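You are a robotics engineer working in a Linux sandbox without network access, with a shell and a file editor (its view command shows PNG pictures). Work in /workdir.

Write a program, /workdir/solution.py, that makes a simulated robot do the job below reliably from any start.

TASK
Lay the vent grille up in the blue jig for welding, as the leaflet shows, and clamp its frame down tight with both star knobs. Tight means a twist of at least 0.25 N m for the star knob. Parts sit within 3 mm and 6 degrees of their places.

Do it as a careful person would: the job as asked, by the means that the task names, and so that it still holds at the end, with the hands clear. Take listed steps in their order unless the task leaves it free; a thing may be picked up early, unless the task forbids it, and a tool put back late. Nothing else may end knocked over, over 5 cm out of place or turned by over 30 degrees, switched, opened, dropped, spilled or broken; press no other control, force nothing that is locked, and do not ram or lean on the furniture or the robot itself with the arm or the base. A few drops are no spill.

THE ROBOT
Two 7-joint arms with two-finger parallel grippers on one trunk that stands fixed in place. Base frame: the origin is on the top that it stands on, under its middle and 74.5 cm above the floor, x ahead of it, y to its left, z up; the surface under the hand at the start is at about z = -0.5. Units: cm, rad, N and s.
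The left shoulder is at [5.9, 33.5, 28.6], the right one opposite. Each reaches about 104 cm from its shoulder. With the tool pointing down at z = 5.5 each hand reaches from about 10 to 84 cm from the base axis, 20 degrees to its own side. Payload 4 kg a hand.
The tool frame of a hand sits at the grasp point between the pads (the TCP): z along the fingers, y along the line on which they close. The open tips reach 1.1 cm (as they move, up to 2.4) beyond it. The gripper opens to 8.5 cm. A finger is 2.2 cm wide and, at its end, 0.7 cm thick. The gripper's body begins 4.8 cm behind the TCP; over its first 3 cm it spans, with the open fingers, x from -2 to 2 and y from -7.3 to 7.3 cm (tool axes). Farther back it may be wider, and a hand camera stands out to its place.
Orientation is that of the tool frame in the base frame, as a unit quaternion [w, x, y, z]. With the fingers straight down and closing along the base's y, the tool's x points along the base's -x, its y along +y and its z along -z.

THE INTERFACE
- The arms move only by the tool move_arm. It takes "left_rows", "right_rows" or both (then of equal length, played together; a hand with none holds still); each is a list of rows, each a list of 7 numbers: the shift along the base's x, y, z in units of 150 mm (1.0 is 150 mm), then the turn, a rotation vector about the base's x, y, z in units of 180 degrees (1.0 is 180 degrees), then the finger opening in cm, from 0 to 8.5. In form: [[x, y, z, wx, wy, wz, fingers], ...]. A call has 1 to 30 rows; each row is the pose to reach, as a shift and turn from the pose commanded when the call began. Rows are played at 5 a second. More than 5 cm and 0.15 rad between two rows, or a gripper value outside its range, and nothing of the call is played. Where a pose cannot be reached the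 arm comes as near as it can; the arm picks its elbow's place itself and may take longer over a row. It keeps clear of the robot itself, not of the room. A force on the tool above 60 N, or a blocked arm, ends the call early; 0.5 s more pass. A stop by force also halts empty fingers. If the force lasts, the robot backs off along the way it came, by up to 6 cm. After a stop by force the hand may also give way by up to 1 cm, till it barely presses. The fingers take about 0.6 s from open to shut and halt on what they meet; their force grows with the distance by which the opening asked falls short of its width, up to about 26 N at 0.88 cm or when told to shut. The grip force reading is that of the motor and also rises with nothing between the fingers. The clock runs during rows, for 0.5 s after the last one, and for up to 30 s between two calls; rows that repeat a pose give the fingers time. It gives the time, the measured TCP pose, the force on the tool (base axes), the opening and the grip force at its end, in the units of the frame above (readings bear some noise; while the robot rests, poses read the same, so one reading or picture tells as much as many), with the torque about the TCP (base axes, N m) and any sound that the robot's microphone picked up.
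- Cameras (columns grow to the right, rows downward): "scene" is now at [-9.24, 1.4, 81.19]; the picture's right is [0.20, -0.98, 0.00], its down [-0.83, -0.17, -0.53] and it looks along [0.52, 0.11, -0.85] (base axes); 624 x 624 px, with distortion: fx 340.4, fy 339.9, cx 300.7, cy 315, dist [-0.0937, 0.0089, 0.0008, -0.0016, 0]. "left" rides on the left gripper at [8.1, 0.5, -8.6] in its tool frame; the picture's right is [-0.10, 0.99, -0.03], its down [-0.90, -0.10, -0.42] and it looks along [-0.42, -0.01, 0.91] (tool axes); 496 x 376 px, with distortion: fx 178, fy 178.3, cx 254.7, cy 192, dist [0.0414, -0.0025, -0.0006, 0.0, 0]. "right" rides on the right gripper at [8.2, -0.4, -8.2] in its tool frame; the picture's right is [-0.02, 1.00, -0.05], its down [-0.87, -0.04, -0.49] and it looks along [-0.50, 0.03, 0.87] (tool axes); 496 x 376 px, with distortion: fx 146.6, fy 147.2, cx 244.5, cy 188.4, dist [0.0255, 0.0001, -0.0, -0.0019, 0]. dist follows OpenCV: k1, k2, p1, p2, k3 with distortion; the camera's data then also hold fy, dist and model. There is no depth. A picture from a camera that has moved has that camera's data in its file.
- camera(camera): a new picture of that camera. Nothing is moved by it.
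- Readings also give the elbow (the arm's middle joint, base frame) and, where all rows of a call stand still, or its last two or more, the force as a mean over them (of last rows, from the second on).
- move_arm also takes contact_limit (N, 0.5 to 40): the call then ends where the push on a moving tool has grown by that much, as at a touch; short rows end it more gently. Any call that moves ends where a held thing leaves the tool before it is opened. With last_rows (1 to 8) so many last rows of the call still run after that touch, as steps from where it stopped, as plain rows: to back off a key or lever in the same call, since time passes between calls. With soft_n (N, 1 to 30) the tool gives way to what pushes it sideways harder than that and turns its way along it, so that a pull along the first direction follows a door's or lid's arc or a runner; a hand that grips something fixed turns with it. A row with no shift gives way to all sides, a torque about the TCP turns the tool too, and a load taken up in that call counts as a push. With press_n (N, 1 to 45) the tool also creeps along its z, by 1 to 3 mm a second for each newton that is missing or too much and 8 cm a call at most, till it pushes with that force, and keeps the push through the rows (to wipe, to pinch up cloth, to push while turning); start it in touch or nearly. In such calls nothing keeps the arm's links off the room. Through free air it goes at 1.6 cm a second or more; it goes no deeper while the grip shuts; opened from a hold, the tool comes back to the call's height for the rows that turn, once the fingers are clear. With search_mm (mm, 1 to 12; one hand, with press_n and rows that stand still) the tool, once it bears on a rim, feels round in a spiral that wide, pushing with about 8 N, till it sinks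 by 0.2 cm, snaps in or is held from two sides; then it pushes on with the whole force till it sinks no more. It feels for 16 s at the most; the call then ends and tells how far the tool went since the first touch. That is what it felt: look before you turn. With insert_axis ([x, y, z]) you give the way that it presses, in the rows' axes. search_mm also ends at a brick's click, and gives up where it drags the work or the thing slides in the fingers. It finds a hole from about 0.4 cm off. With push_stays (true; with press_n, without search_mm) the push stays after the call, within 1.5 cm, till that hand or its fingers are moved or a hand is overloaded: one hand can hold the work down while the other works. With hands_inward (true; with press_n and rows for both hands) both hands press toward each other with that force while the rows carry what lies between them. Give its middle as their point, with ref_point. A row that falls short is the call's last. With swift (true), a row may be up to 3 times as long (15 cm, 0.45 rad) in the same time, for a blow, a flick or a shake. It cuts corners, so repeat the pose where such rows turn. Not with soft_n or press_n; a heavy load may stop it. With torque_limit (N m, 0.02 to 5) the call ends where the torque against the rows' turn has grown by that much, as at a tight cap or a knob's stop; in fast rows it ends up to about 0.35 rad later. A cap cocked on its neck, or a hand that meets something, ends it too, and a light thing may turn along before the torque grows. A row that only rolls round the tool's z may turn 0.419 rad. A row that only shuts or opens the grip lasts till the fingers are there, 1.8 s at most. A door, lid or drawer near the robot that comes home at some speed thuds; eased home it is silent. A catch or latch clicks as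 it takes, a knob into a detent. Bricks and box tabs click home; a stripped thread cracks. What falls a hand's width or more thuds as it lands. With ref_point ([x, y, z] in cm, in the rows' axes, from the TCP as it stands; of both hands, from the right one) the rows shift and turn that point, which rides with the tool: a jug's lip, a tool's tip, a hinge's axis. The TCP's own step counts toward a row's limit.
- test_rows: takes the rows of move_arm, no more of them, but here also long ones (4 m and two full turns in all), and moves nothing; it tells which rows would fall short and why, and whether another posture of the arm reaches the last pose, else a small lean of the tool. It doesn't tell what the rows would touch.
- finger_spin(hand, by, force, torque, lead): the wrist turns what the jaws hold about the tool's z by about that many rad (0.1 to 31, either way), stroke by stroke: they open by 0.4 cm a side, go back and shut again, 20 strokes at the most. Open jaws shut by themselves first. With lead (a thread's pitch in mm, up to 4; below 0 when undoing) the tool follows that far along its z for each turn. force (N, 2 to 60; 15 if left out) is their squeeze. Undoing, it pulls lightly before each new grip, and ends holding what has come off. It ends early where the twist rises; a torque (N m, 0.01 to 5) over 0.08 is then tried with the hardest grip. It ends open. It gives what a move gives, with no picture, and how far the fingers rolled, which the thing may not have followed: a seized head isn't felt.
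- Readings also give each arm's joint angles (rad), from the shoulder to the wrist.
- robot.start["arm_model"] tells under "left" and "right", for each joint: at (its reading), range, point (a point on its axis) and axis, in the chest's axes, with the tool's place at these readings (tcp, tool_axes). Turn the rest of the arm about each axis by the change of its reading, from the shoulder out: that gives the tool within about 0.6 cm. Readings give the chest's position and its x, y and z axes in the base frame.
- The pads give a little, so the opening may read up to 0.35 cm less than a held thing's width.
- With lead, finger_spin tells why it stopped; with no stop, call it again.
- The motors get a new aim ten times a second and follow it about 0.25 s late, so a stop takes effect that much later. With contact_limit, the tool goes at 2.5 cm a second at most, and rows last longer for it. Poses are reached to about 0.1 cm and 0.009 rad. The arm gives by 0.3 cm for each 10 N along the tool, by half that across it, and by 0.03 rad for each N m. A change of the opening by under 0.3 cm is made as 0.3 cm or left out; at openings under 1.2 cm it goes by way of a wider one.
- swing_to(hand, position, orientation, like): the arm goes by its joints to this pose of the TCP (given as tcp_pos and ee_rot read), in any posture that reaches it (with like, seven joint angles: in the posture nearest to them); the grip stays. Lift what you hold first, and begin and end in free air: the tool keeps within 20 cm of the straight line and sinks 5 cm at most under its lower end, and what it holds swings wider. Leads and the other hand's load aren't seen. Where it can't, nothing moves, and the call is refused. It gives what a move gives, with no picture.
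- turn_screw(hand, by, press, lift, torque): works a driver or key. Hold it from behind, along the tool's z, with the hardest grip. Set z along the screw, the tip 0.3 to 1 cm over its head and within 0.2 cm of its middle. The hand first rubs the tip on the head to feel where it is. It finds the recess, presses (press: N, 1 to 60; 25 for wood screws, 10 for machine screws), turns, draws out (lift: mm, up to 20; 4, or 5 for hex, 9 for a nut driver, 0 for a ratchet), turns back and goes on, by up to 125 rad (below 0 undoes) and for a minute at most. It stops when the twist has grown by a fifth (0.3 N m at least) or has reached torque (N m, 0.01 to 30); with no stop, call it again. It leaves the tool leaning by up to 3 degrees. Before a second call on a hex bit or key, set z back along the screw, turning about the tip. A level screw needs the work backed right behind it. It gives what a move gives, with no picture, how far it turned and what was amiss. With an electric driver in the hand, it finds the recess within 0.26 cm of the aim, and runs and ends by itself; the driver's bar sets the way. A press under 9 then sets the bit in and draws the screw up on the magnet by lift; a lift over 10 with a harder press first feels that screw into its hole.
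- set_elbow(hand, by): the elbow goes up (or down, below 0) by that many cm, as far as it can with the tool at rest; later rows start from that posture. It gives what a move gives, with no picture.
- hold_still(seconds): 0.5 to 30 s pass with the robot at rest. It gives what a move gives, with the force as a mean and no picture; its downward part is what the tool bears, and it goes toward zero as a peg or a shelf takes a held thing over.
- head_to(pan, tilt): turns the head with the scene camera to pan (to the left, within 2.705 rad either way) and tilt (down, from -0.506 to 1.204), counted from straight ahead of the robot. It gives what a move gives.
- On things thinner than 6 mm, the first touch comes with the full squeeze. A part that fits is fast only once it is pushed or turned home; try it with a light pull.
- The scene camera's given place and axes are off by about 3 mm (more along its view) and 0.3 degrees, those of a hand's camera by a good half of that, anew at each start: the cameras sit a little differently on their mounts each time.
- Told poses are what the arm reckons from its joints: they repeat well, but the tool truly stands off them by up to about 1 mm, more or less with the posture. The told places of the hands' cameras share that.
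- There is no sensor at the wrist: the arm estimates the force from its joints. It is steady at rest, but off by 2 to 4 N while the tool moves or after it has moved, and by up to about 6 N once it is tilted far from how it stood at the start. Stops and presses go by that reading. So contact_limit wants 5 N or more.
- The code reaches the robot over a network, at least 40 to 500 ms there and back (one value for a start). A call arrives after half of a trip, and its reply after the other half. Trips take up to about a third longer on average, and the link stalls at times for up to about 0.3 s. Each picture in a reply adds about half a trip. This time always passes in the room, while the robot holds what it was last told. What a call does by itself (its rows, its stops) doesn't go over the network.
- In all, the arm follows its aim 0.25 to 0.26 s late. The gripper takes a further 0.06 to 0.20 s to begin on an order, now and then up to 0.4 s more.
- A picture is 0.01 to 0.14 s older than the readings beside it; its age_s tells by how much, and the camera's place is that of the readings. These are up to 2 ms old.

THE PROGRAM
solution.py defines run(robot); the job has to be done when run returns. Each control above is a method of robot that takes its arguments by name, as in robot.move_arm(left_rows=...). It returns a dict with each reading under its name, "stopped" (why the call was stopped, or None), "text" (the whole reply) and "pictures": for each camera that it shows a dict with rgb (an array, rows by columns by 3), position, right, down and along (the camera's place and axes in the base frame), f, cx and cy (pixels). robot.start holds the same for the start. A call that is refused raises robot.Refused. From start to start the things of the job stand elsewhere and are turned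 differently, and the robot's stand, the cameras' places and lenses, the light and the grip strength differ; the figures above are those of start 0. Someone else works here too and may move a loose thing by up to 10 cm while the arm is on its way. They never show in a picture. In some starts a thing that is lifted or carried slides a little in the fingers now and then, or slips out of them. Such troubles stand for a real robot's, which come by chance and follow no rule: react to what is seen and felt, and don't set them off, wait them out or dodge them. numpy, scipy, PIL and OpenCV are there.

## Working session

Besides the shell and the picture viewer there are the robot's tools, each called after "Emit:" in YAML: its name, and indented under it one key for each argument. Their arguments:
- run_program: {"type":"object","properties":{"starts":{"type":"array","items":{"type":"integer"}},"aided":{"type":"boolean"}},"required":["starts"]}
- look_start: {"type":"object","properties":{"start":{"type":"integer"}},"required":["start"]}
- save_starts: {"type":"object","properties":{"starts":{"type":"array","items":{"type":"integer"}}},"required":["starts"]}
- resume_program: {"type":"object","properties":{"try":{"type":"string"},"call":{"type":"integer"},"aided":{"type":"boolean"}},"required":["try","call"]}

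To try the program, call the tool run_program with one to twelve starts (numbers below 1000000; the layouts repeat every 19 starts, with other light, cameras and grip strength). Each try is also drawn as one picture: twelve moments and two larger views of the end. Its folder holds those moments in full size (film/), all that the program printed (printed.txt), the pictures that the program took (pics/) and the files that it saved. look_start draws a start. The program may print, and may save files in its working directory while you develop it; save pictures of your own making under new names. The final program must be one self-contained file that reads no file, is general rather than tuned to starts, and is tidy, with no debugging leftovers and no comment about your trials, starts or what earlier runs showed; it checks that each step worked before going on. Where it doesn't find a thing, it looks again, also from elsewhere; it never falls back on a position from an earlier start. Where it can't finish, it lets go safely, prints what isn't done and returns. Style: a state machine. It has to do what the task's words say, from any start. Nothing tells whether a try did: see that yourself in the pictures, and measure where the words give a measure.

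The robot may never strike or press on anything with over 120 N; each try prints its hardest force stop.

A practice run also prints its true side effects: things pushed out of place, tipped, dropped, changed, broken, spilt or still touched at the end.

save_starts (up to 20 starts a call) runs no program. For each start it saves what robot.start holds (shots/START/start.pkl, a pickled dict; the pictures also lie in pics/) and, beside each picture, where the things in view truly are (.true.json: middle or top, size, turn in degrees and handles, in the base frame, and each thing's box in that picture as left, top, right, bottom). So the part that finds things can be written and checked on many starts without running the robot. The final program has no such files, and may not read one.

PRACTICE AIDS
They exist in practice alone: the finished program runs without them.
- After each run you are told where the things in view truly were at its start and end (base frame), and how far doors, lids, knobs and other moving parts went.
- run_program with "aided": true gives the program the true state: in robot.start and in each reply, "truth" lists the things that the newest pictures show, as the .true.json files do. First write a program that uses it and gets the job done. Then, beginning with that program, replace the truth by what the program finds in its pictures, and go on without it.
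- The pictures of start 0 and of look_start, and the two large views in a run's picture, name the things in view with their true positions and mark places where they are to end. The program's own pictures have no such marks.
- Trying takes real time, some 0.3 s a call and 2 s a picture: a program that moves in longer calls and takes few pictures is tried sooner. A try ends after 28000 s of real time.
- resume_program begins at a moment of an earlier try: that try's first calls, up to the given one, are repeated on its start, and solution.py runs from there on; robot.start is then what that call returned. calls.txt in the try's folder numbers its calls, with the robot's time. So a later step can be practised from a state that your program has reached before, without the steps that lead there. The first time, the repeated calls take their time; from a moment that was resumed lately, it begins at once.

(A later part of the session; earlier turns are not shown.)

View /workdir/tmp/sc0.png

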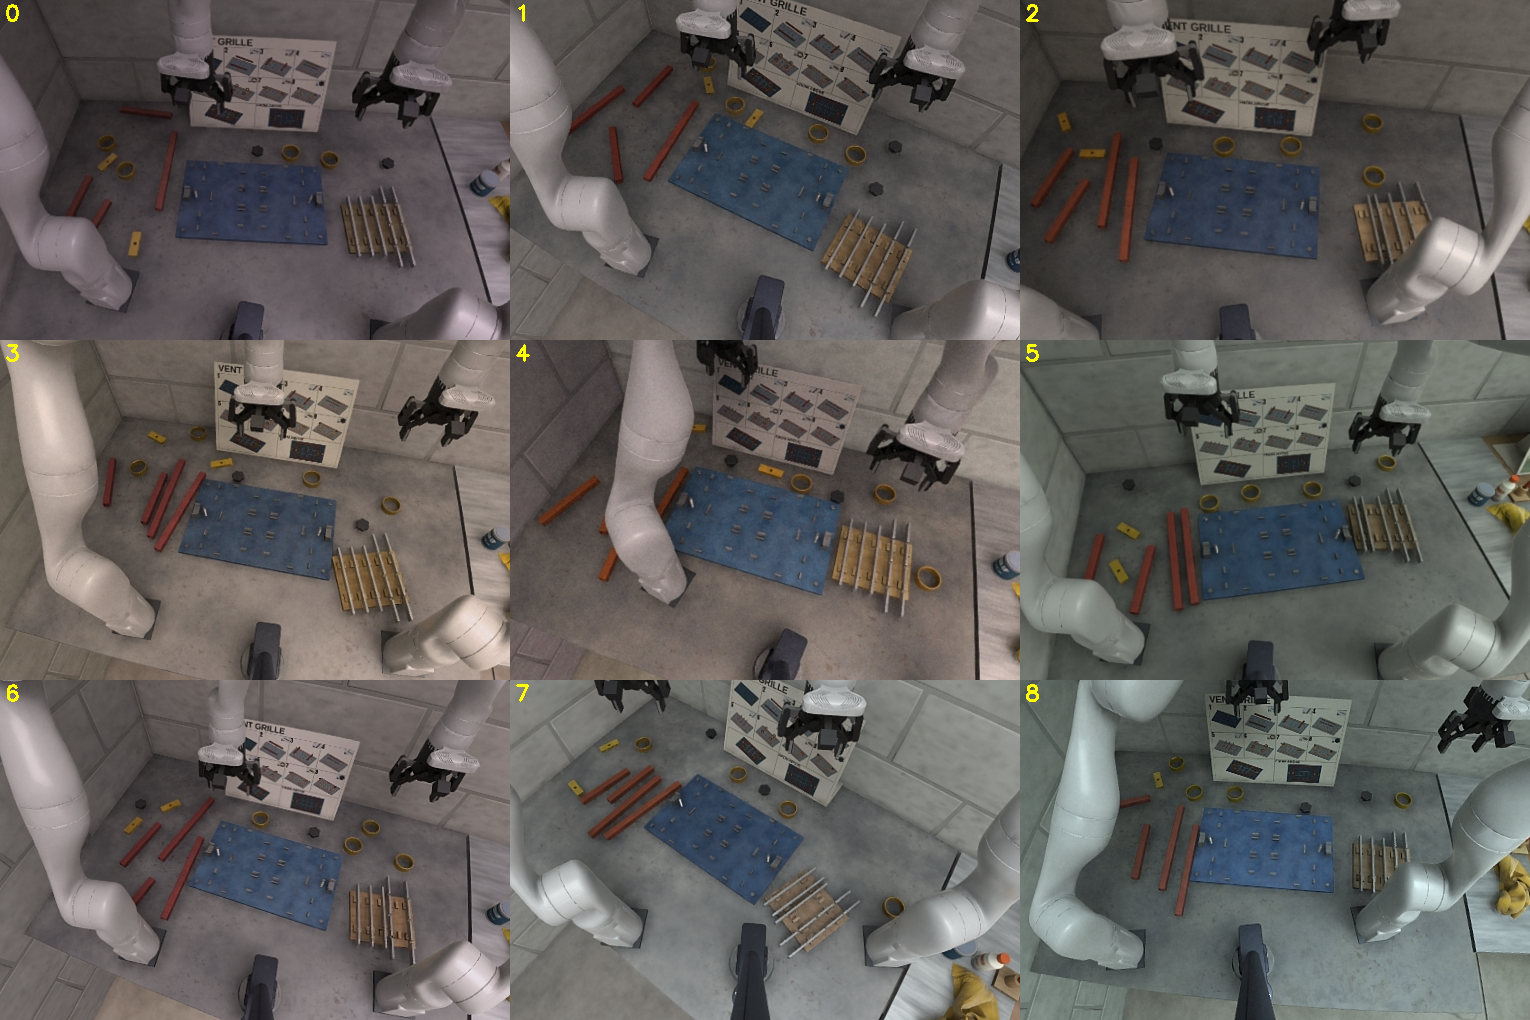

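View /workdir/tmp/sc1.png

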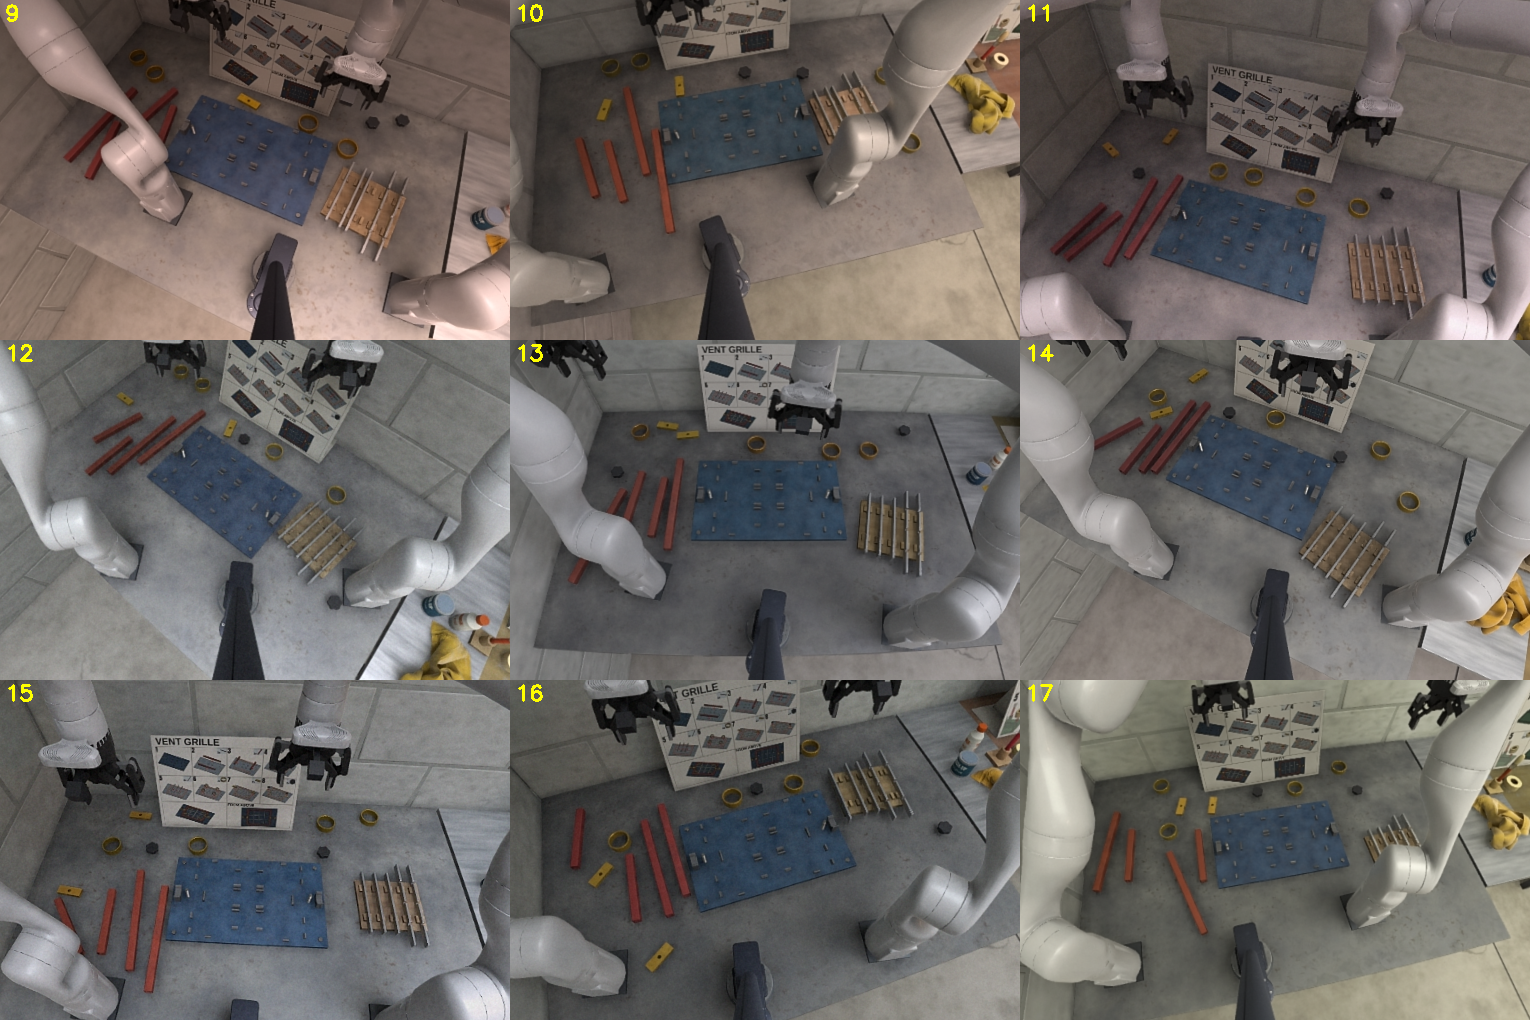

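```bash
cd /workdir; cat > tmp/t.py <<'E'
import pickle,cv2,numpy as np,json
for s in range(19):
    T={}
    for c in ['scene','left','right']:
        d=json.load(open(f'shots/{s}/pics/000_{c}.true.json'))
        for t in d['things']:
            T[(t['name'],tuple(t['centre']))]=t
            ex=set(t)-{'name','centre','size','yaw','tilt','foot_top_z','box'}
            if ex: print(ex,t)
    print('== start',s)
    last=None
    for k in sorted(T):
        t=T[k]
        if k[0]!=last: print(('\n' if last else '')+' ',k[0][:13],t['size'],t['foot_top_z'],end=': ')
        last=k[0]
        print('(%.0f %.0f y%.0f%s)'%(*t['centre'][:2],t['yaw'],' T%d'%t['tilt'] if t['tilt'] else ''),end=' ')
    print()
E
python3 tmp/t.py
```

```text
== start 0
  clamp bar [6.6, 2.2, 0.9] [-0.5, 0.4]: (18 32 y-171) (41 49 y-25) 
  gilt ring [5.3, 5.3, 1.9] [-0.5, 1.3]: (39 42 y78) (47 52 y-124) (55 -16 y133) (55 -4 y134) 
  long frame tu [27.3, 1.9, 1.9] [-0.5, 1.3]: (21 52 y180) (42 30 y8) 
  long notched  [23.3, 0.5, 1.9] [0.6, 2.5]: (36 -33 y-168) (37 -36 y-168) 
  short frame t [17.4, 1.9, 1.9] [-0.5, 1.3]: (20 44 y-7) (62 44 y92) 
  short notched [17.3, 0.5, 1.9] [0.6, 2.5]: (34 -23 y-169) (35 -26 y-168) (36 -29 y-168) 
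  star knob [3.7, 3.4, 2.3] [-0.5, 1.8]: (57 -33 y179) 
== start 1
  clamp bar [6.8, 2.3, 1.0] [-0.1, 0.9]: (53 16 y-16) (62 32 y28) 
  gilt ring [5.5, 5.5, 1.9] [-0.1, 1.8]: (48 -14 y8) (52 -3 y35) (55 22 y116) (70 36 y179) 
  long frame tu [28.3, 1.9, 1.9] [-0.1, 1.8]: (39 35 y-7) (40 64 y156) 
  long notched  [24.2, 0.5, 1.9] [1.1, 3.0]: (18 -27 y162) (20 -24 y162) 
  short frame t [18.0, 1.9, 1.9] [-0.1, 1.8]: (30 49 y-148) (56 49 y166) 
  short notched [18.0, 0.5, 1.9] [1.1, 3.0]: (21 -21 y162) (22 -17 y162) (23 -14 y162) 
  star knob [3.9, 3.5, 2.4] [-0.1, 2.3]: (54 -25 y-59) 
== start 2
  clamp bar [6.7, 2.3, 1.0] [-0.1, 0.8]: (54 33 y-99) (67 42 y20) 
  gilt ring [5.4, 5.4, 1.9] [-0.1, 1.8]: (37 -39 y-97) (49 -20 y143) (51 -2 y96) (54 -44 y90) 
  long frame tu [27.8, 1.9, 1.9] [-0.1, 1.8]: (36 22 y-4) (46 28 y-6) 
  long notched  [23.8, 0.5, 1.9] [1.0, 2.9]: (21 -48 y179) (22 -43 y176) 
  short frame t [17.7, 1.9, 1.9] [-0.1, 1.8]: (38 38 y-27) (48 43 y155) 
  short notched [17.6, 0.5, 1.9] [1.0, 2.9]: (22 -40 y176) (22 -36 y176) (22 -34 y175) 
  star knob [3.8, 3.4, 2.4] [-0.1, 2.3]: (54 16 y65) 
== start 3
  clamp bar [7.0, 2.4, 1.0] [-0.4, 0.6]: (58 21 y-70) (67 46 y-115) 
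  gilt ring [5.6, 5.6, 2.0] [-0.4, 1.6]: (49 -33 y-171) (53 48 y57) (56 -8 y-9) (70 32 y14) 
  long frame tu [28.9, 2.0, 2.0] [-0.4, 1.6]: (39 30 y-13) (43 35 y-4) 
  long notched  [24.8, 0.5, 2.0] [0.8, 2.8]: (25 -29 y-167) (26 -32 y-167) 
  short frame t [18.5, 2.0, 2.0] [-0.4, 1.6]: (42 39 y-3) (46 56 y-165) 
  short notched [18.4, 0.5, 2.0] [0.8, 2.8]: (23 -18 y-167) (24 -22 y-167) (25 -25 y-167) 
  star knob [4.0, 3.6, 2.5] [-0.4, 2.1]: (41 -24 y0) 
== start 4
  clamp bar [7.5, 2.6, 1.1] [-0.3, 0.8]: (50 25 y96) (54 56 y116) 
  gilt ring [6.0, 6.0, 2.1] [-0.3, 1.8]: (37 -25 y-28) (44 66 y6) (49 15 y-71) (58 -8 y-142) 
  long frame tu [31.0, 2.1, 2.1] [-0.3, 1.8]: (14 52 y-165) (22 47 y7) 
  long notched  [26.6, 0.5, 2.1] [1.0, 3.1]: (36 -15 y-170) (37 -19 y-170) 
  short frame t [19.8, 2.1, 2.1] [-0.3, 1.8]: (13 72 y-12) (18 60 y24) 
  short notched [19.7, 0.5, 2.1] [1.0, 3.1]: (34 -4 y10) (35 -7 y10) (36 -11 y10) 
  star knob [4.3, 3.8, 2.7] [-0.3, 2.4]: (50 4 y-40) 
== start 5
  clamp bar [7.4, 2.5, 1.1] [-0.5, 0.6]: (25 40 y43) (38 42 y65) 
  gilt ring [6.0, 6.0, 2.1] [-0.5, 1.6]: (50 19 y11) (55 6 y-132) (58 -13 y104) (73 -40 y159) 
  long frame tu [30.6, 2.1, 2.1] [-0.5, 1.6]: (30 26 y17) (32 22 y16) 
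  long notched  [26.2, 0.5, 2.1] [0.8, 2.9]: (47 -38 y-175) (47 -42 y-175) 
  short frame t [19.5, 2.1, 2.1] [-0.5, 1.6]: (23 33 y1) (26 48 y6) 
  short notched [19.5, 0.5, 2.1] [0.8, 2.9]: (46 -27 y-175) (46 -29 y5) (46 -34 y-175) 
  star knob [4.2, 3.8, 2.6] [-0.5, 2.1]: (63 -27 y119) 
== start 6
  clamp bar [6.9, 2.4, 1.0] [-1.0, 0.0]: (44 51 y-20) (55 41 y133) 
  gilt ring [5.6, 5.6, 2.0] [-1.0, 1.0]: (46 -38 y2) (49 -22 y-87) (54 9 y97) (58 -28 y126) 
  long frame tu [28.8, 2.0, 2.0] [-1.0, 1.0]: (29 28 y-6) (46 32 y-20) 
  long notched  [24.6, 0.5, 2.0] [0.2, 2.2]: (26 -37 y-178) (27 -32 y-179) 
  short frame t [18.4, 2.0, 2.0] [-1.0, 1.0]: (17 40 y-19) (37 45 y-19) 
  short notched [18.3, 0.5, 2.0] [0.2, 2.2]: (26 -23 y-178) (26 -27 y-178) (26 -30 y-178) 
  star knob [4.0, 3.6, 2.5] [-1.0, 1.5]: (52 -9 y-7) 
== start 7
  clamp bar [6.7, 2.3, 1.0] [-0.7, 0.3]: (49 60 y48) (68 55 y-50) 
  gilt ring [5.4, 5.4, 1.9] [-0.7, 1.2]: (17 -36 y-19) (45 -8 y159) (58 8 y-146) (69 42 y100) 
  long frame tu [28.0, 1.9, 1.9] [-0.7, 1.2]: (42 36 y-41) (43 42 y144) 
  long notched  [23.9, 0.5, 1.9] [0.5, 2.4]: (10 -18 y130) (12 -16 y130) 
  short frame t [17.8, 1.9, 1.9] [-0.7, 1.2]: (50 50 y-41) (52 42 y-37) 
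  short notched [17.8, 0.5, 1.9] [0.5, 2.4]: (16 -12 y131) (18 -11 y130) (20 -9 y130) 
  star knob [3.8, 3.5, 2.4] [-0.7, 1.7]: (52 -0 y-18) 
== start 8
  clamp bar [6.8, 2.3, 1.0] [-0.5, 0.4]: (45 45 y-56) (63 27 y13) 
  gilt ring [5.5, 5.5, 2.0] [-0.5, 1.4]: (45 -55 y1) (53 1 y135) (55 14 y112) (69 20 y-22) 
  long frame tu [28.4, 2.0, 2.0] [-0.5, 1.4]: (28 16 y-11) (36 21 y-11) 
  long notched  [24.3, 0.5, 2.0] [0.6, 2.6]: (20 -47 y-14) (21 -44 y166) 
  short frame t [18.1, 2.0, 2.0] [-0.5, 1.4]: (35 30 y-8) (54 38 y-80) 
  short notched [18.1, 0.5, 2.0] [0.6, 2.6]: (22 -40 y166) (23 -37 y166) (24 -34 y166) 
  star knob [3.9, 3.5, 2.4] [-0.5, 1.9]: (48 -42 y37) 
== start 9
  clamp bar [7.4, 2.5, 1.1] [-1.0, 0.1]: (34 73 y-173) (46 26 y79) 
  gilt ring [6.0, 6.0, 2.1] [-1.0, 1.1]: (41 -8 y9) (45 59 y-47) (45 5 y-79) (49 69 y31) 
  long frame tu [30.8, 2.1, 2.1] [-1.0, 1.1]: (20 44 y-170) (21 65 y170) 
  long notched  [26.4, 0.5, 2.1] [0.3, 2.4]: (25 -24 y-8) (26 -21 y172) 
  short frame t [19.7, 2.1, 2.1] [-1.0, 1.1]: (14 59 y-173) (32 52 y-17) 
  short notched [19.6, 0.5, 2.1] [0.3, 2.4]: (26 -15 y172) (26 -13 y172) (27 -9 y172) 
  star knob [4.2, 3.8, 2.6] [-1.0, 1.7]: (53 -13 y164) 
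== start 10
  clamp bar [7.3, 2.5, 1.0] [-0.1, 0.9]: (53 -5 y-13) (53 19 y-31) 
  gilt ring [5.9, 5.9, 2.1] [-0.1, 2.0]: (9 -61 y7) (32 -66 y-126) (67 4 y-116) (68 14 y-69) 
  long frame tu [30.2, 2.1, 2.1] [-0.1, 2.0]: (25 8 y-8) (43 11 y-3) 
  long notched  [25.9, 0.5, 2.1] [1.1, 3.2]: (24 -56 y175) (24 -52 y175) 
  short frame t [19.3, 2.1, 2.1] [-0.1, 2.0]: (32 20 y1) (36 27 y4) 
  short notched [19.2, 0.5, 2.1] [1.1, 3.2]: (24 -47 y176) (25 -44 y175) (25 -41 y175) 
  star knob [4.2, 3.7, 2.6] [-0.1, 2.5]: (49 -25 y-95) 
== start 11
  clamp bar [7.1, 2.4, 1.0] [-0.4, 0.6]: (66 50 y48) (73 30 y160) 
  gilt ring [5.8, 5.8, 2.0] [-0.4, 1.7]: (47 -30 y128) (50 -15 y-44) (56 1 y-16) (58 12 y134) 
  long frame tu [29.6, 2.0, 2.0] [-0.4, 1.7]: (39 35 y-13) (41 28 y-19) 
  long notched  [25.4, 0.5, 2.0] [0.8, 2.9]: (27 -42 y-2) (27 -38 y179) 
  short frame t [18.9, 2.0, 2.0] [-0.4, 1.7]: (33 44 y-36) (35 49 y-31) 
  short notched [18.8, 0.5, 2.0] [0.8, 2.9]: (28 -35 y179) (28 -31 y179) (28 -27 y179) 
  star knob [4.1, 3.7, 2.5] [-0.4, 2.2]: (55 37 y143) 
== start 12
  clamp bar [6.9, 2.4, 1.0] [-0.9, 0.1]: (55 9 y167) (64 48 y-123) 
  gilt ring [5.6, 5.6, 2.0] [-0.9, 1.1]: (34 -26 y169) (47 -6 y-3) (74 21 y32) (80 30 y-130) 
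  long frame tu [28.7, 2.0, 2.0] [-0.9, 1.1]: (45 36 y-34) (49 27 y-37) 
  long notched  [24.6, 0.5, 2.0] [0.3, 2.3]: (15 -26 y138) (17 -23 y138) 
  short frame t [18.3, 2.0, 2.0] [-0.9, 1.1]: (40 47 y-36) (51 47 y-47) 
  short notched [18.3, 0.5, 2.0] [0.3, 2.3]: (19 -21 y138) (22 -18 y138) (24 -15 y138) 
  star knob [3.9, 3.6, 2.5] [-0.9, 1.6]: (2 -25 y-30) 
== start 13
  clamp bar [7.2, 2.5, 1.0] [-0.2, 0.9]: (55 37 y108) (58 45 y90) 
  gilt ring [5.8, 5.8, 2.1] [-0.2, 1.9]: (53 54 y171) (55 14 y-78) (57 -11 y53) (60 -23 y10) 
  long frame tu [30.1, 2.1, 2.1] [-0.2, 1.9]: (15 51 y-6) (30 33 y11) 
  long notched  [25.7, 0.5, 2.1] [1.1, 3.1]: (32 -38 y178) (33 -34 y178) 
  short frame t [19.2, 2.1, 2.1] [-0.2, 1.9]: (27 37 y-173) (28 46 y5) 
  short notched [19.1, 0.5, 2.1] [1.1, 3.1]: (33 -30 y178) (33 -26 y178) (33 -23 y178) 
  star knob [4.1, 3.7, 2.6] [-0.2, 2.4]: (36 54 y-17) 
== start 14
  clamp bar [7.5, 2.6, 1.1] [-0.1, 1.0]: (56 49 y-57) (76 41 y-33) 
  gilt ring [6.1, 6.1, 2.2] [-0.1, 2.1]: (37 -34 y152) (54 -26 y153) (60 10 y180) (62 52 y110) 
  long frame tu [31.3, 2.2, 2.2] [-0.1, 2.1]: (47 43 y-15) (47 38 y-17) 
  long notched  [26.8, 0.5, 2.2] [1.2, 3.3]: (15 -24 y152) (17 -20 y152) 
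  short frame t [20.0, 2.2, 2.2] [-0.1, 2.1]: (40 50 y-16) (44 61 y-43) 
  short notched [19.9, 0.5, 2.2] [1.2, 3.3]: (18 -17 y152) (20 -14 y152) (22 -10 y152) 
  star knob [4.3, 3.9, 2.7] [-0.1, 2.6]: (59 25 y-136) 
== start 15
  clamp bar [6.7, 2.3, 1.0] [-0.9, 0.1]: (33 50 y86) (61 37 y-93) 
  gilt ring [5.4, 5.4, 1.9] [-0.9, 1.0]: (49 42 y-102) (51 17 y89) (63 -20 y-119) (67 -34 y-14) 
  long frame tu [27.7, 1.9, 1.9] [-0.9, 1.0]: (23 23 y-177) (27 29 y8) 
  long notched  [23.7, 0.5, 1.9] [0.3, 2.2]: (38 -39 y-177) (38 -43 y-177) 
  short frame t [17.6, 1.9, 1.9] [-0.9, 1.0]: (23 46 y39) (26 36 y-173) 
  short notched [17.6, 0.5, 1.9] [0.3, 2.2]: (37 -29 y-177) (37 -33 y-177) (37 -36 y-177) 
  star knob [3.8, 3.4, 2.4] [-0.9, 1.5]: (48 30 y133) 
== start 16
  clamp bar [7.1, 2.4, 1.0] [-0.6, 0.4]: (9 20 y-45) (32 36 y-39) 
  gilt ring [5.8, 5.8, 2.0] [-0.6, 1.4]: (42 32 y-165) (52 -1 y-110) (55 -19 y92) (69 -27 y75) 
  long frame tu [29.6, 2.0, 2.0] [-0.6, 1.4]: (33 21 y14) (38 17 y13) 
  long notched  [25.3, 0.5, 2.0] [0.6, 2.6]: (51 -44 y-175) (52 -49 y-175) 
  short frame t [18.9, 2.0, 2.0] [-0.6, 1.4]: (27 27 y8) (44 44 y-178) 
  short notched [18.8, 0.5, 2.0] [0.6, 2.6]: (49 -32 y-173) (51 -37 y-175) (51 -40 y-175) 
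  star knob [4.1, 3.7, 2.5] [-0.6, 1.9]: (54 -8 y-178) 
== start 17
  clamp bar [6.6, 2.3, 0.9] [-0.7, 0.2]: (51 3 y-15) (53 13 y162) 
  gilt ring [5.3, 5.3, 1.9] [-0.7, 1.2]: (44 18 y-50) (51 -26 y116) (57 -44 y47) (63 19 y-8) 
  long frame tu [27.4, 1.9, 1.9] [-0.7, 1.2]: (23 14 y15) (42 37 y167) 
  long notched  [23.5, 0.5, 1.9] [0.4, 2.3]: (21 -58 y-180) (21 -54 y-180) 
  short frame t [17.5, 1.9, 1.9] [-0.7, 1.2]: (34 9 y-2) (38 30 y175) 
  short notched [17.4, 0.5, 1.9] [0.4, 2.3]: (21 -51 y-180) (21 -47 y-180) (21 -44 y-180) 
  star knob [3.8, 3.4, 2.4] [-0.7, 1.6]: (46 -47 y159) 
== start 18
  clamp bar [7.2, 2.5, 1.0] [-0.1, 0.9]: (64 33 y-140) (70 41 y59) 
  gilt ring [5.8, 5.8, 2.1] [-0.1, 1.9]: (36 -37 y136) (47 -18 y122) (60 50 y80) (74 38 y-14) 
  long frame tu [29.9, 2.1, 2.1] [-0.1, 1.9]: (42 37 y-13) (43 41 y-13) 
  long notched  [25.6, 0.5, 2.1] [1.1, 3.2]: (27 -29 y169) (28 -26 y169) 
  short frame t [19.1, 2.1, 2.1] [-0.1, 1.9]: (36 56 y30) (44 46 y-18) 
  short notched [19.0, 0.5, 2.1] [1.1, 3.2]: (28 -22 y169) (29 -18 y169) (30 -15 y169) 
  star knob [4.1, 3.7, 2.6] [-0.1, 2.4]: (61 -34 y-97) 
```

```bash
cd /workdir; cat > tmp/lib.py <<'E'
import numpy as np, cv2, json, pickle, glob, os
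from scipy.spatial.transform import Rotation as Rot
class Cam:
    def __init__(s,p):
        s.p=np.array(p['position'],float); s.R=np.array([p['right'],p['down'],p['along']],float)
        s.f=np.array([p['f'],p.get('fy',p['f'])]); s.c=np.array([p['cx'],p['cy']]); s.d=np.array(p.get('dist',[0]*5),float)
        s.rgb=p.get('rgb')
    def proj(s,P):
        q=(np.asarray(P,float)-s.p)@s.R.T
        z=np.maximum(q[...,2],1e-3); x=q[...,0]/z; y=q[...,1]/z
        r=np.minimum(x*x+y*y,6); k1,k2,p1,p2,k3=s.d
        g=1+r*(k1+r*(k2+r*k3))
        return np.stack([x*g+2*p1*x*y+p2*(r+2*x*x),y*g+p1*(r+2*y*y)+2*p2*x*y],-1)*s.f+s.c
    def ray(s,uv):
        uv=np.asarray(uv,float)
        K=np.array([[s.f[0],0,s.c[0]],[0,s.f[1],s.c[1]],[0,0,1]])
        n=cv2.undistortPointsIter(uv.reshape(-1,1,2),K,s.d,None,None,(3,50,1e-9)).reshape(uv.shape)
        return np.concatenate([n,np.ones(n.shape[:-1]+(1,))],-1)@s.R
    def hit(s,uv,z):
        r=s.ray(uv); return s.p+r*((z-s.p[2])/r[...,2:3])
    def warp(s,o,ex,ey,w,h,res):
        u,v=np.meshgrid((np.arange(int(w/res))+.5)*res-w/2,(np.arange(int(h/res))+.5)*res-h/2)
        P=np.array(o,float)+u[...,None]*np.array(ex,float)+v[...,None]*np.array(ey,float)
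        m=s.proj(P).astype(np.float32)
        return cv2.remap(s.rgb,m[...,0],m[...,1],cv2.INTER_CUBIC)
def load(fn):
    d=json.load(open(fn[:-4]+'.json')); d['rgb']=cv2.imread(fn)[:,:,::-1].copy(); return Cam(d)
def save(fn,im): cv2.imwrite(fn,np.ascontiguousarray(im[:,:,::-1]) if im.ndim==3 else im)
E
cat > tmp/a.py <<'E'
from lib import *
ims=[]
for s in [1,2]:
    c=load(f'../shots/{s}/pics/000_scene.png')
    im=c.warp([45,0,0],[0,-1,0],[-1,0,0],160,100,0.2)
    for x in range(0,100,10):
        for y in range(-70,80,10):
            cv2.circle(im,(int((80-y)/.2),int((95-x)/.2)),1 if (x%50 or y%50) else 3,(255,255,0),-1)
    ims.append(im)
save('o.png',np.hstack(ims))
E
cd tmp; python3 a.py
```

```text
(no output)
```

View /workdir/tmp/o.png

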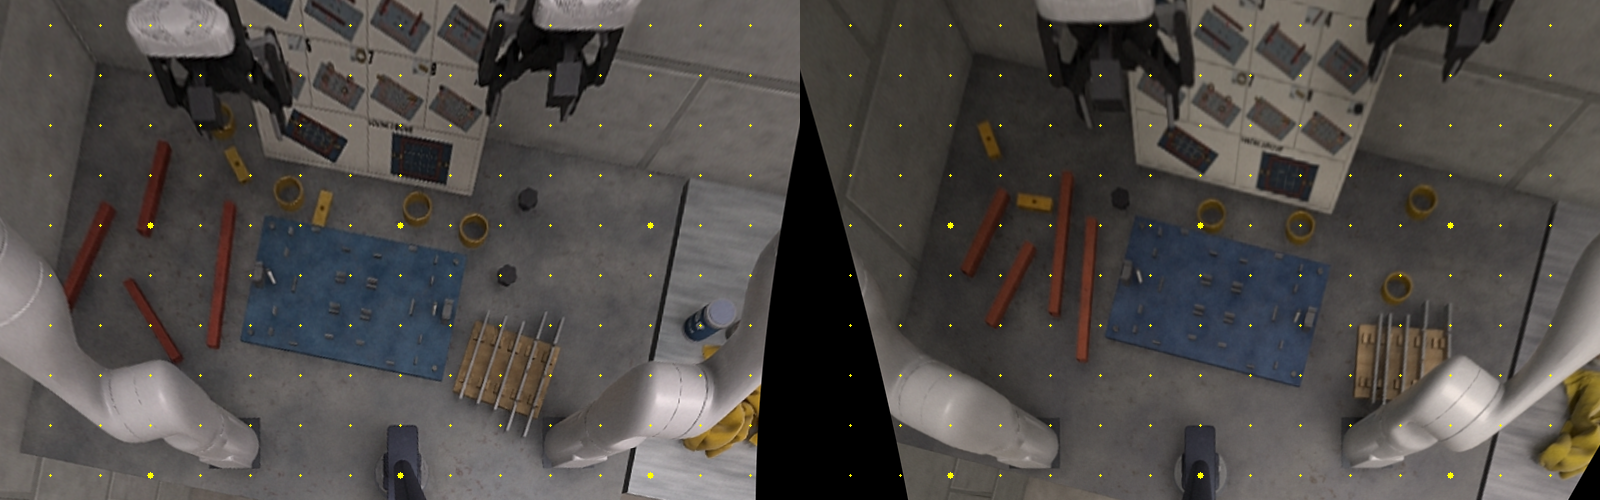

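```bash
cd /workdir; cat > tmp/head.py <<'E'
import numpy as np, cv2, json, pickle
from scipy.spatial.transform import Rotation as Rot
DOWN = Rot.from_quat([0, 1, 0, 0])
def rot_of(q): return Rot.from_quat([q[1], q[2], q[3], q[0]])
def yawed(deg, pitch=0): return Rot.from_euler('z', deg, degrees=True) * Rot.from_euler('y', -pitch, degrees=True) * DOWN
class Arm:
    def __init__(s, robot, side):
        s.robot, s.side = robot, side
        s.p = np.array(robot.start[side + '_tcp_pos']); s.r = rot_of(robot.start[side + '_ee_rot']); s.g = min(8.5, robot.start[side + '_opening'])
    def go(s, p=None, r=None, g=None, step=4.0, rstep=0.14, hold=0, **kw):
        p = s.p if p is None else np.array(p, float); r = s.r if r is None else r; g = s.g if g is None else g
        while True:
            d = p - s.p; w = (r * s.r.inv()).as_rotvec()
            n = max(1, int(np.ceil(max(np.linalg.norm(d) / step, np.linalg.norm(w) / rstep))))
            m = min(n, 30 - hold)
            rows = [[*(d * k / n / 15), *(w * k / n / np.pi), g] for k in range(1, m + 1)]
            rows += [rows[-1]] * hold
            res = s.robot.move_arm(**{s.side + '_rows': [[float(v) for v in row] for row in rows]}, **kw)
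            s.p = s.p + d * m / n; s.r = Rot.from_rotvec(w * m / n) * s.r; s.g = g
            s.last = res
            if res['stopped']:
                print('STOP', res['stopped']); s.p = np.array(res[s.side + '_tcp_pos']); s.r = rot_of(res[s.side + '_ee_rot'])
                return res
            if m == n: return res
E
cat tmp/head.py > solution.py; cat >> solution.py <<'E'
def run(robot):
    L, R = Arm(robot, 'left'), Arm(robot, 'right')
    r = L.go([35, 45, 30]); print(r['text']); print(r.keys(), r['pictures'].keys())
    a = -11
    Z = Rot.from_euler('z', a, degrees=True)
    J = np.array([35.5, 9, 0])
    def at(x, y, z): return J + Z.apply([x, y, z])
    for y in (-11, 0, 11):
        for z in (34, 24):
            r = R.go(at(14, y, z), yawed(a, 65)); print(R.p, r['right_tcp_pos'])
            robot.camera(camera='right')
    for y in (10, -10):
        R.go(at(16, y, 14), yawed(a, 55)); robot.camera(camera='right')
    R.go(at(6, 0, 25), yawed(a, 0)); robot.camera(camera='right')
    for y in (-14, 0, 14):
        for x in (0, 9):
            R.go(at(x, y, 8), yawed(a, 0)); robot.camera(camera='right')
    R.go([27, -22, 12], yawed(-18)); robot.camera(camera='right')
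    R.go([21, -17, 9], yawed(-18+90, 15)); robot.camera(camera='right')
    R.go([21, -22, 8], yawed(-18+90, 35)); r=robot.camera(camera='right')
    print(r['text'])
E
```

```text
(no output)
```

Emit:
run_program:
  starts: [1]
  aided: true

```text
start 1: the program ran to its end; ended at 40 s after 37 calls; force stops 0; side effects: none; picture: runs/003_start1/film.png
truly, at the start (base frame, cm): long frame tube middle [39.3, 35.4, 0.9], turned -7.0 degrees; short frame tube middle [30.4, 48.9, 0.9], turned -148.0 degrees; long notched bar middle [19.6, -24.1, 2.0], turned 162.0 degrees; clamp bar middle [52.7, 15.6, 0.4], turned -16.0 degrees; long frame tube middle [40.3, 63.5, 0.9], turned 156.0 degrees; short frame tube middle [56.5, 48.8, 0.9], turned 166.0 degrees; long notched bar middle [18.5, -27.4, 2.0], turned 162.0 degrees; clamp bar middle [61.5, 32.4, 0.4], turned 28.0 degrees; short notched bar middle [22.9, -14.1, 2.0], turned 162.0 degrees; short notched bar middle [21.8, -17.4, 2.0], turned 162.0 degrees; short notched bar middle [20.7, -20.7, 2.0], turned 162.0 degrees; gilt ring middle [69.8, 35.7, 0.9], turned 179.0 degrees; gilt ring middle [55.4, 22.0, 0.9], turned 116.0 degrees; gilt ring middle [52.2, -3.2, 0.9], turned 35.0 degrees; gilt ring middle [48.0, -14.3, 0.9], turned 8.0 degrees; star knob middle [53.6, -24.7, 1.1], turned -59.0 degrees
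truly, at the end (base frame, cm): long frame tube middle [39.3, 35.4, 0.9], turned -7.0 degrees; short frame tube middle [30.4, 48.9, 0.9], turned -148.0 degrees; long notched bar middle [19.6, -24.1, 2.0], turned 162.0 degrees; clamp bar middle [52.7, 15.6, 0.4], turned -16.0 degrees; long frame tube middle [40.3, 63.5, 0.9], turned 156.0 degrees; short frame tube middle [56.5, 48.8, 0.9], turned 166.0 degrees; long notched bar middle [18.5, -27.4, 2.0], turned 162.0 degrees; clamp bar middle [61.5, 32.4, 0.4], turned 28.0 degrees; short notched bar middle [22.9, -14.1, 2.0], turned 162.0 degrees; short notched bar middle [21.8, -17.4, 2.0], turned 162.0 degrees; short notched bar middle [20.7, -20.7, 2.0], turned 162.0 degrees; gilt ring middle [69.8, 35.7, 0.9], turned 179.0 degrees; gilt ring middle [56.0, 27.4, 0.9], turned 118.0 degrees; gilt ring middle [52.2, -3.2, 0.9], turned 35.0 degrees; gilt ring middle [48.0, -14.3, 0.9], turned 8.0 degrees; star knob middle [53.6, -24.7, 1.1], turned -59.0 degrees
clock: 2.8
left_tcp_pos: [34.97, 45.06, 29.96]
left_ee_rot: [0.001, 0.0, 1.0, -0.001]
left_wrist_force: [-0.5, -1.3, 1.7]
left_torque: [0.09, -0.03, 0.02]
left_opening: 8.52
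left_finger_force: 0.1
left_joint angles: [-1.599, 0.384, -1.583, 1.824, 0.394, 1.34, 3.061]
left_elbow: [4.42, 48.21, 67.8]
right_tcp_pos: [43.26, -15.75, 29.21]
right_ee_rot: [0.0, 0.001, 1.0, 0.0]
right_wrist_force: [0.0, -0.1, 0.2]
right_torque: [0.04, 0.0, -0.01]
right_opening: 8.52
right_finger_force: 0.1
right_joint angles: [-0.07, 0.339, -0.689, 1.581, 0.22, 1.3, 2.491]
right_elbow: [19.5, -34.62, 68.41]
left joints allow a turn about the tool's z of: [0.873, -6.283]
chest position: [0.01, -0.0, 28.56]
chest axes: [[1.0, 0.0001, 0.0], [-0.0001, 1.0, 0.0], [0.0, 0.0, 1.0]]
head pan, tilt: [0.284, 1.077]
dict_keys(['stopped', 'text', 'clock', 'left_tcp_pos', 'left_ee_rot', 'left_wrist_force', 'left_torque', 'left_opening', 'left_finger_force', 'left_joint angles', 'left_elbow', 'right_tcp_pos', 'right_ee_rot', 'right_wrist_force', 'right_torque', 'right_opening', 'right_finger_force', 'right_joint angles', 'right_elbow', "left joints allow a turn about the tool's z of", 'chest position', 'chest axes', 'head pan, tilt', 'truth', 'pictures']) dict_keys([])
[47.14388162 -4.46922495 34.        ] [47.13, -4.41, 34.07]
[47.14388162 -4.46922495 24.        ] [47.06, -4.42, 23.93]
[49.24278057  6.32867406 34.        ] [49.21, 6.34, 34.02]
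[49.24278057  6.32867406 24.        ] [49.25, 6.33, 23.97]
[51.34167952 17.12657308 34.        ] [51.32, 17.16, 33.96]
[51.34167952 17.12657308 24.        ] [51.36, 17.15, 24.07]
taken
```

```bash
cd /workdir; ls runs/003_start1 runs/003_start1/*/; head -20 runs/003_start1/calls.txt; cat > tmp/mont.py <<'E'
import sys,cv2,numpy as np
out,cols,sc,rot=sys.argv[1],int(sys.argv[2]),float(sys.argv[3]),int(sys.argv[4])
ims=[]
for f in sys.argv[5:]:
    im=cv2.imread(f)
    if rot: im=im[::-1,::-1].copy()
    im=cv2.resize(im,None,fx=sc,fy=sc,interpolation=cv2.INTER_CUBIC if sc>1 else cv2.INTER_AREA)
    cv2.putText(im,f.split('/')[-1][:-4],(3,14),0,0.45,(0,255,255),1)
    ims.append(im)
H=max(i.shape[0] for i in ims);W=max(i.shape[1] for i in ims)
ims=[np.pad(i,((0,H-i.shape[0]),(0,W-i.shape[1]),(0,0))) for i in ims]
while len(ims)%cols: ims.append(ims[0]*0)
cv2.imwrite(out,np.vstack([np.hstack(ims[i:i+cols]) for i in range(0,len(ims),cols)]))
E
python3 tmp/mont.py tmp/o.png 3 1.2 1 $(ls runs/003_start1/pics/*right.png | sed -n 2,10p); python3 tmp/mont.py tmp/o2.png 3 1.2 1 $(ls runs/003_start1/pics/*right.png | sed -n 11,20p)
```

```text
runs/003_start1:
calls.txt
film
film.png
pics
printed.txt
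solution.py

runs/003_start1/film/:
00_0s.png
01_5s.png
02_5s.png
03_11s.png
04_16s.png
05_16s.png
06_21s.png
07_21s.png
08_27s.png
09_36s.png
10_36s.png
11_40s.png

runs/003_start1/pics/:
000_left.json
000_left.png
000_right.json
000_right.png
000_scene.json
000_scene.png
004_right.json
004_right.png
006_right.json
006_right.png
008_right.json
008_right.png
010_right.json
010_right.png
013_right.json
013_right.png
015_right.json
015_right.png
017_right.json
017_right.png
019_right.json
019_right.png
022_right.json
022_right.png
024_right.json
024_right.png
027_right.json
027_right.png
029_right.json
029_right.png
032_right.json
032_right.png
034_right.json
034_right.png
036_right.json
036_right.png
039_right.json
039_right.png
041_right.json
041_right.png
043_right.json
043_right.png
1 2.8 s move_arm
2 5.3 s move_arm
3 5.5 s camera
4 6.7 s move_arm
5 6.8 s camera
6 8.3 s move_arm
7 8.4 s camera
8 9.7 s move_arm
9 9.8 s camera
10 11.2 s move_arm
11 11.3 s camera
12 12.6 s move_arm
13 12.7 s camera
14 14.1 s move_arm
15 14.2 s camera
16 16.2 s move_arm
17 16.3 s camera
18 18.5 s move_arm
19 18.6 s camera
20 21.3 s move_arm
```

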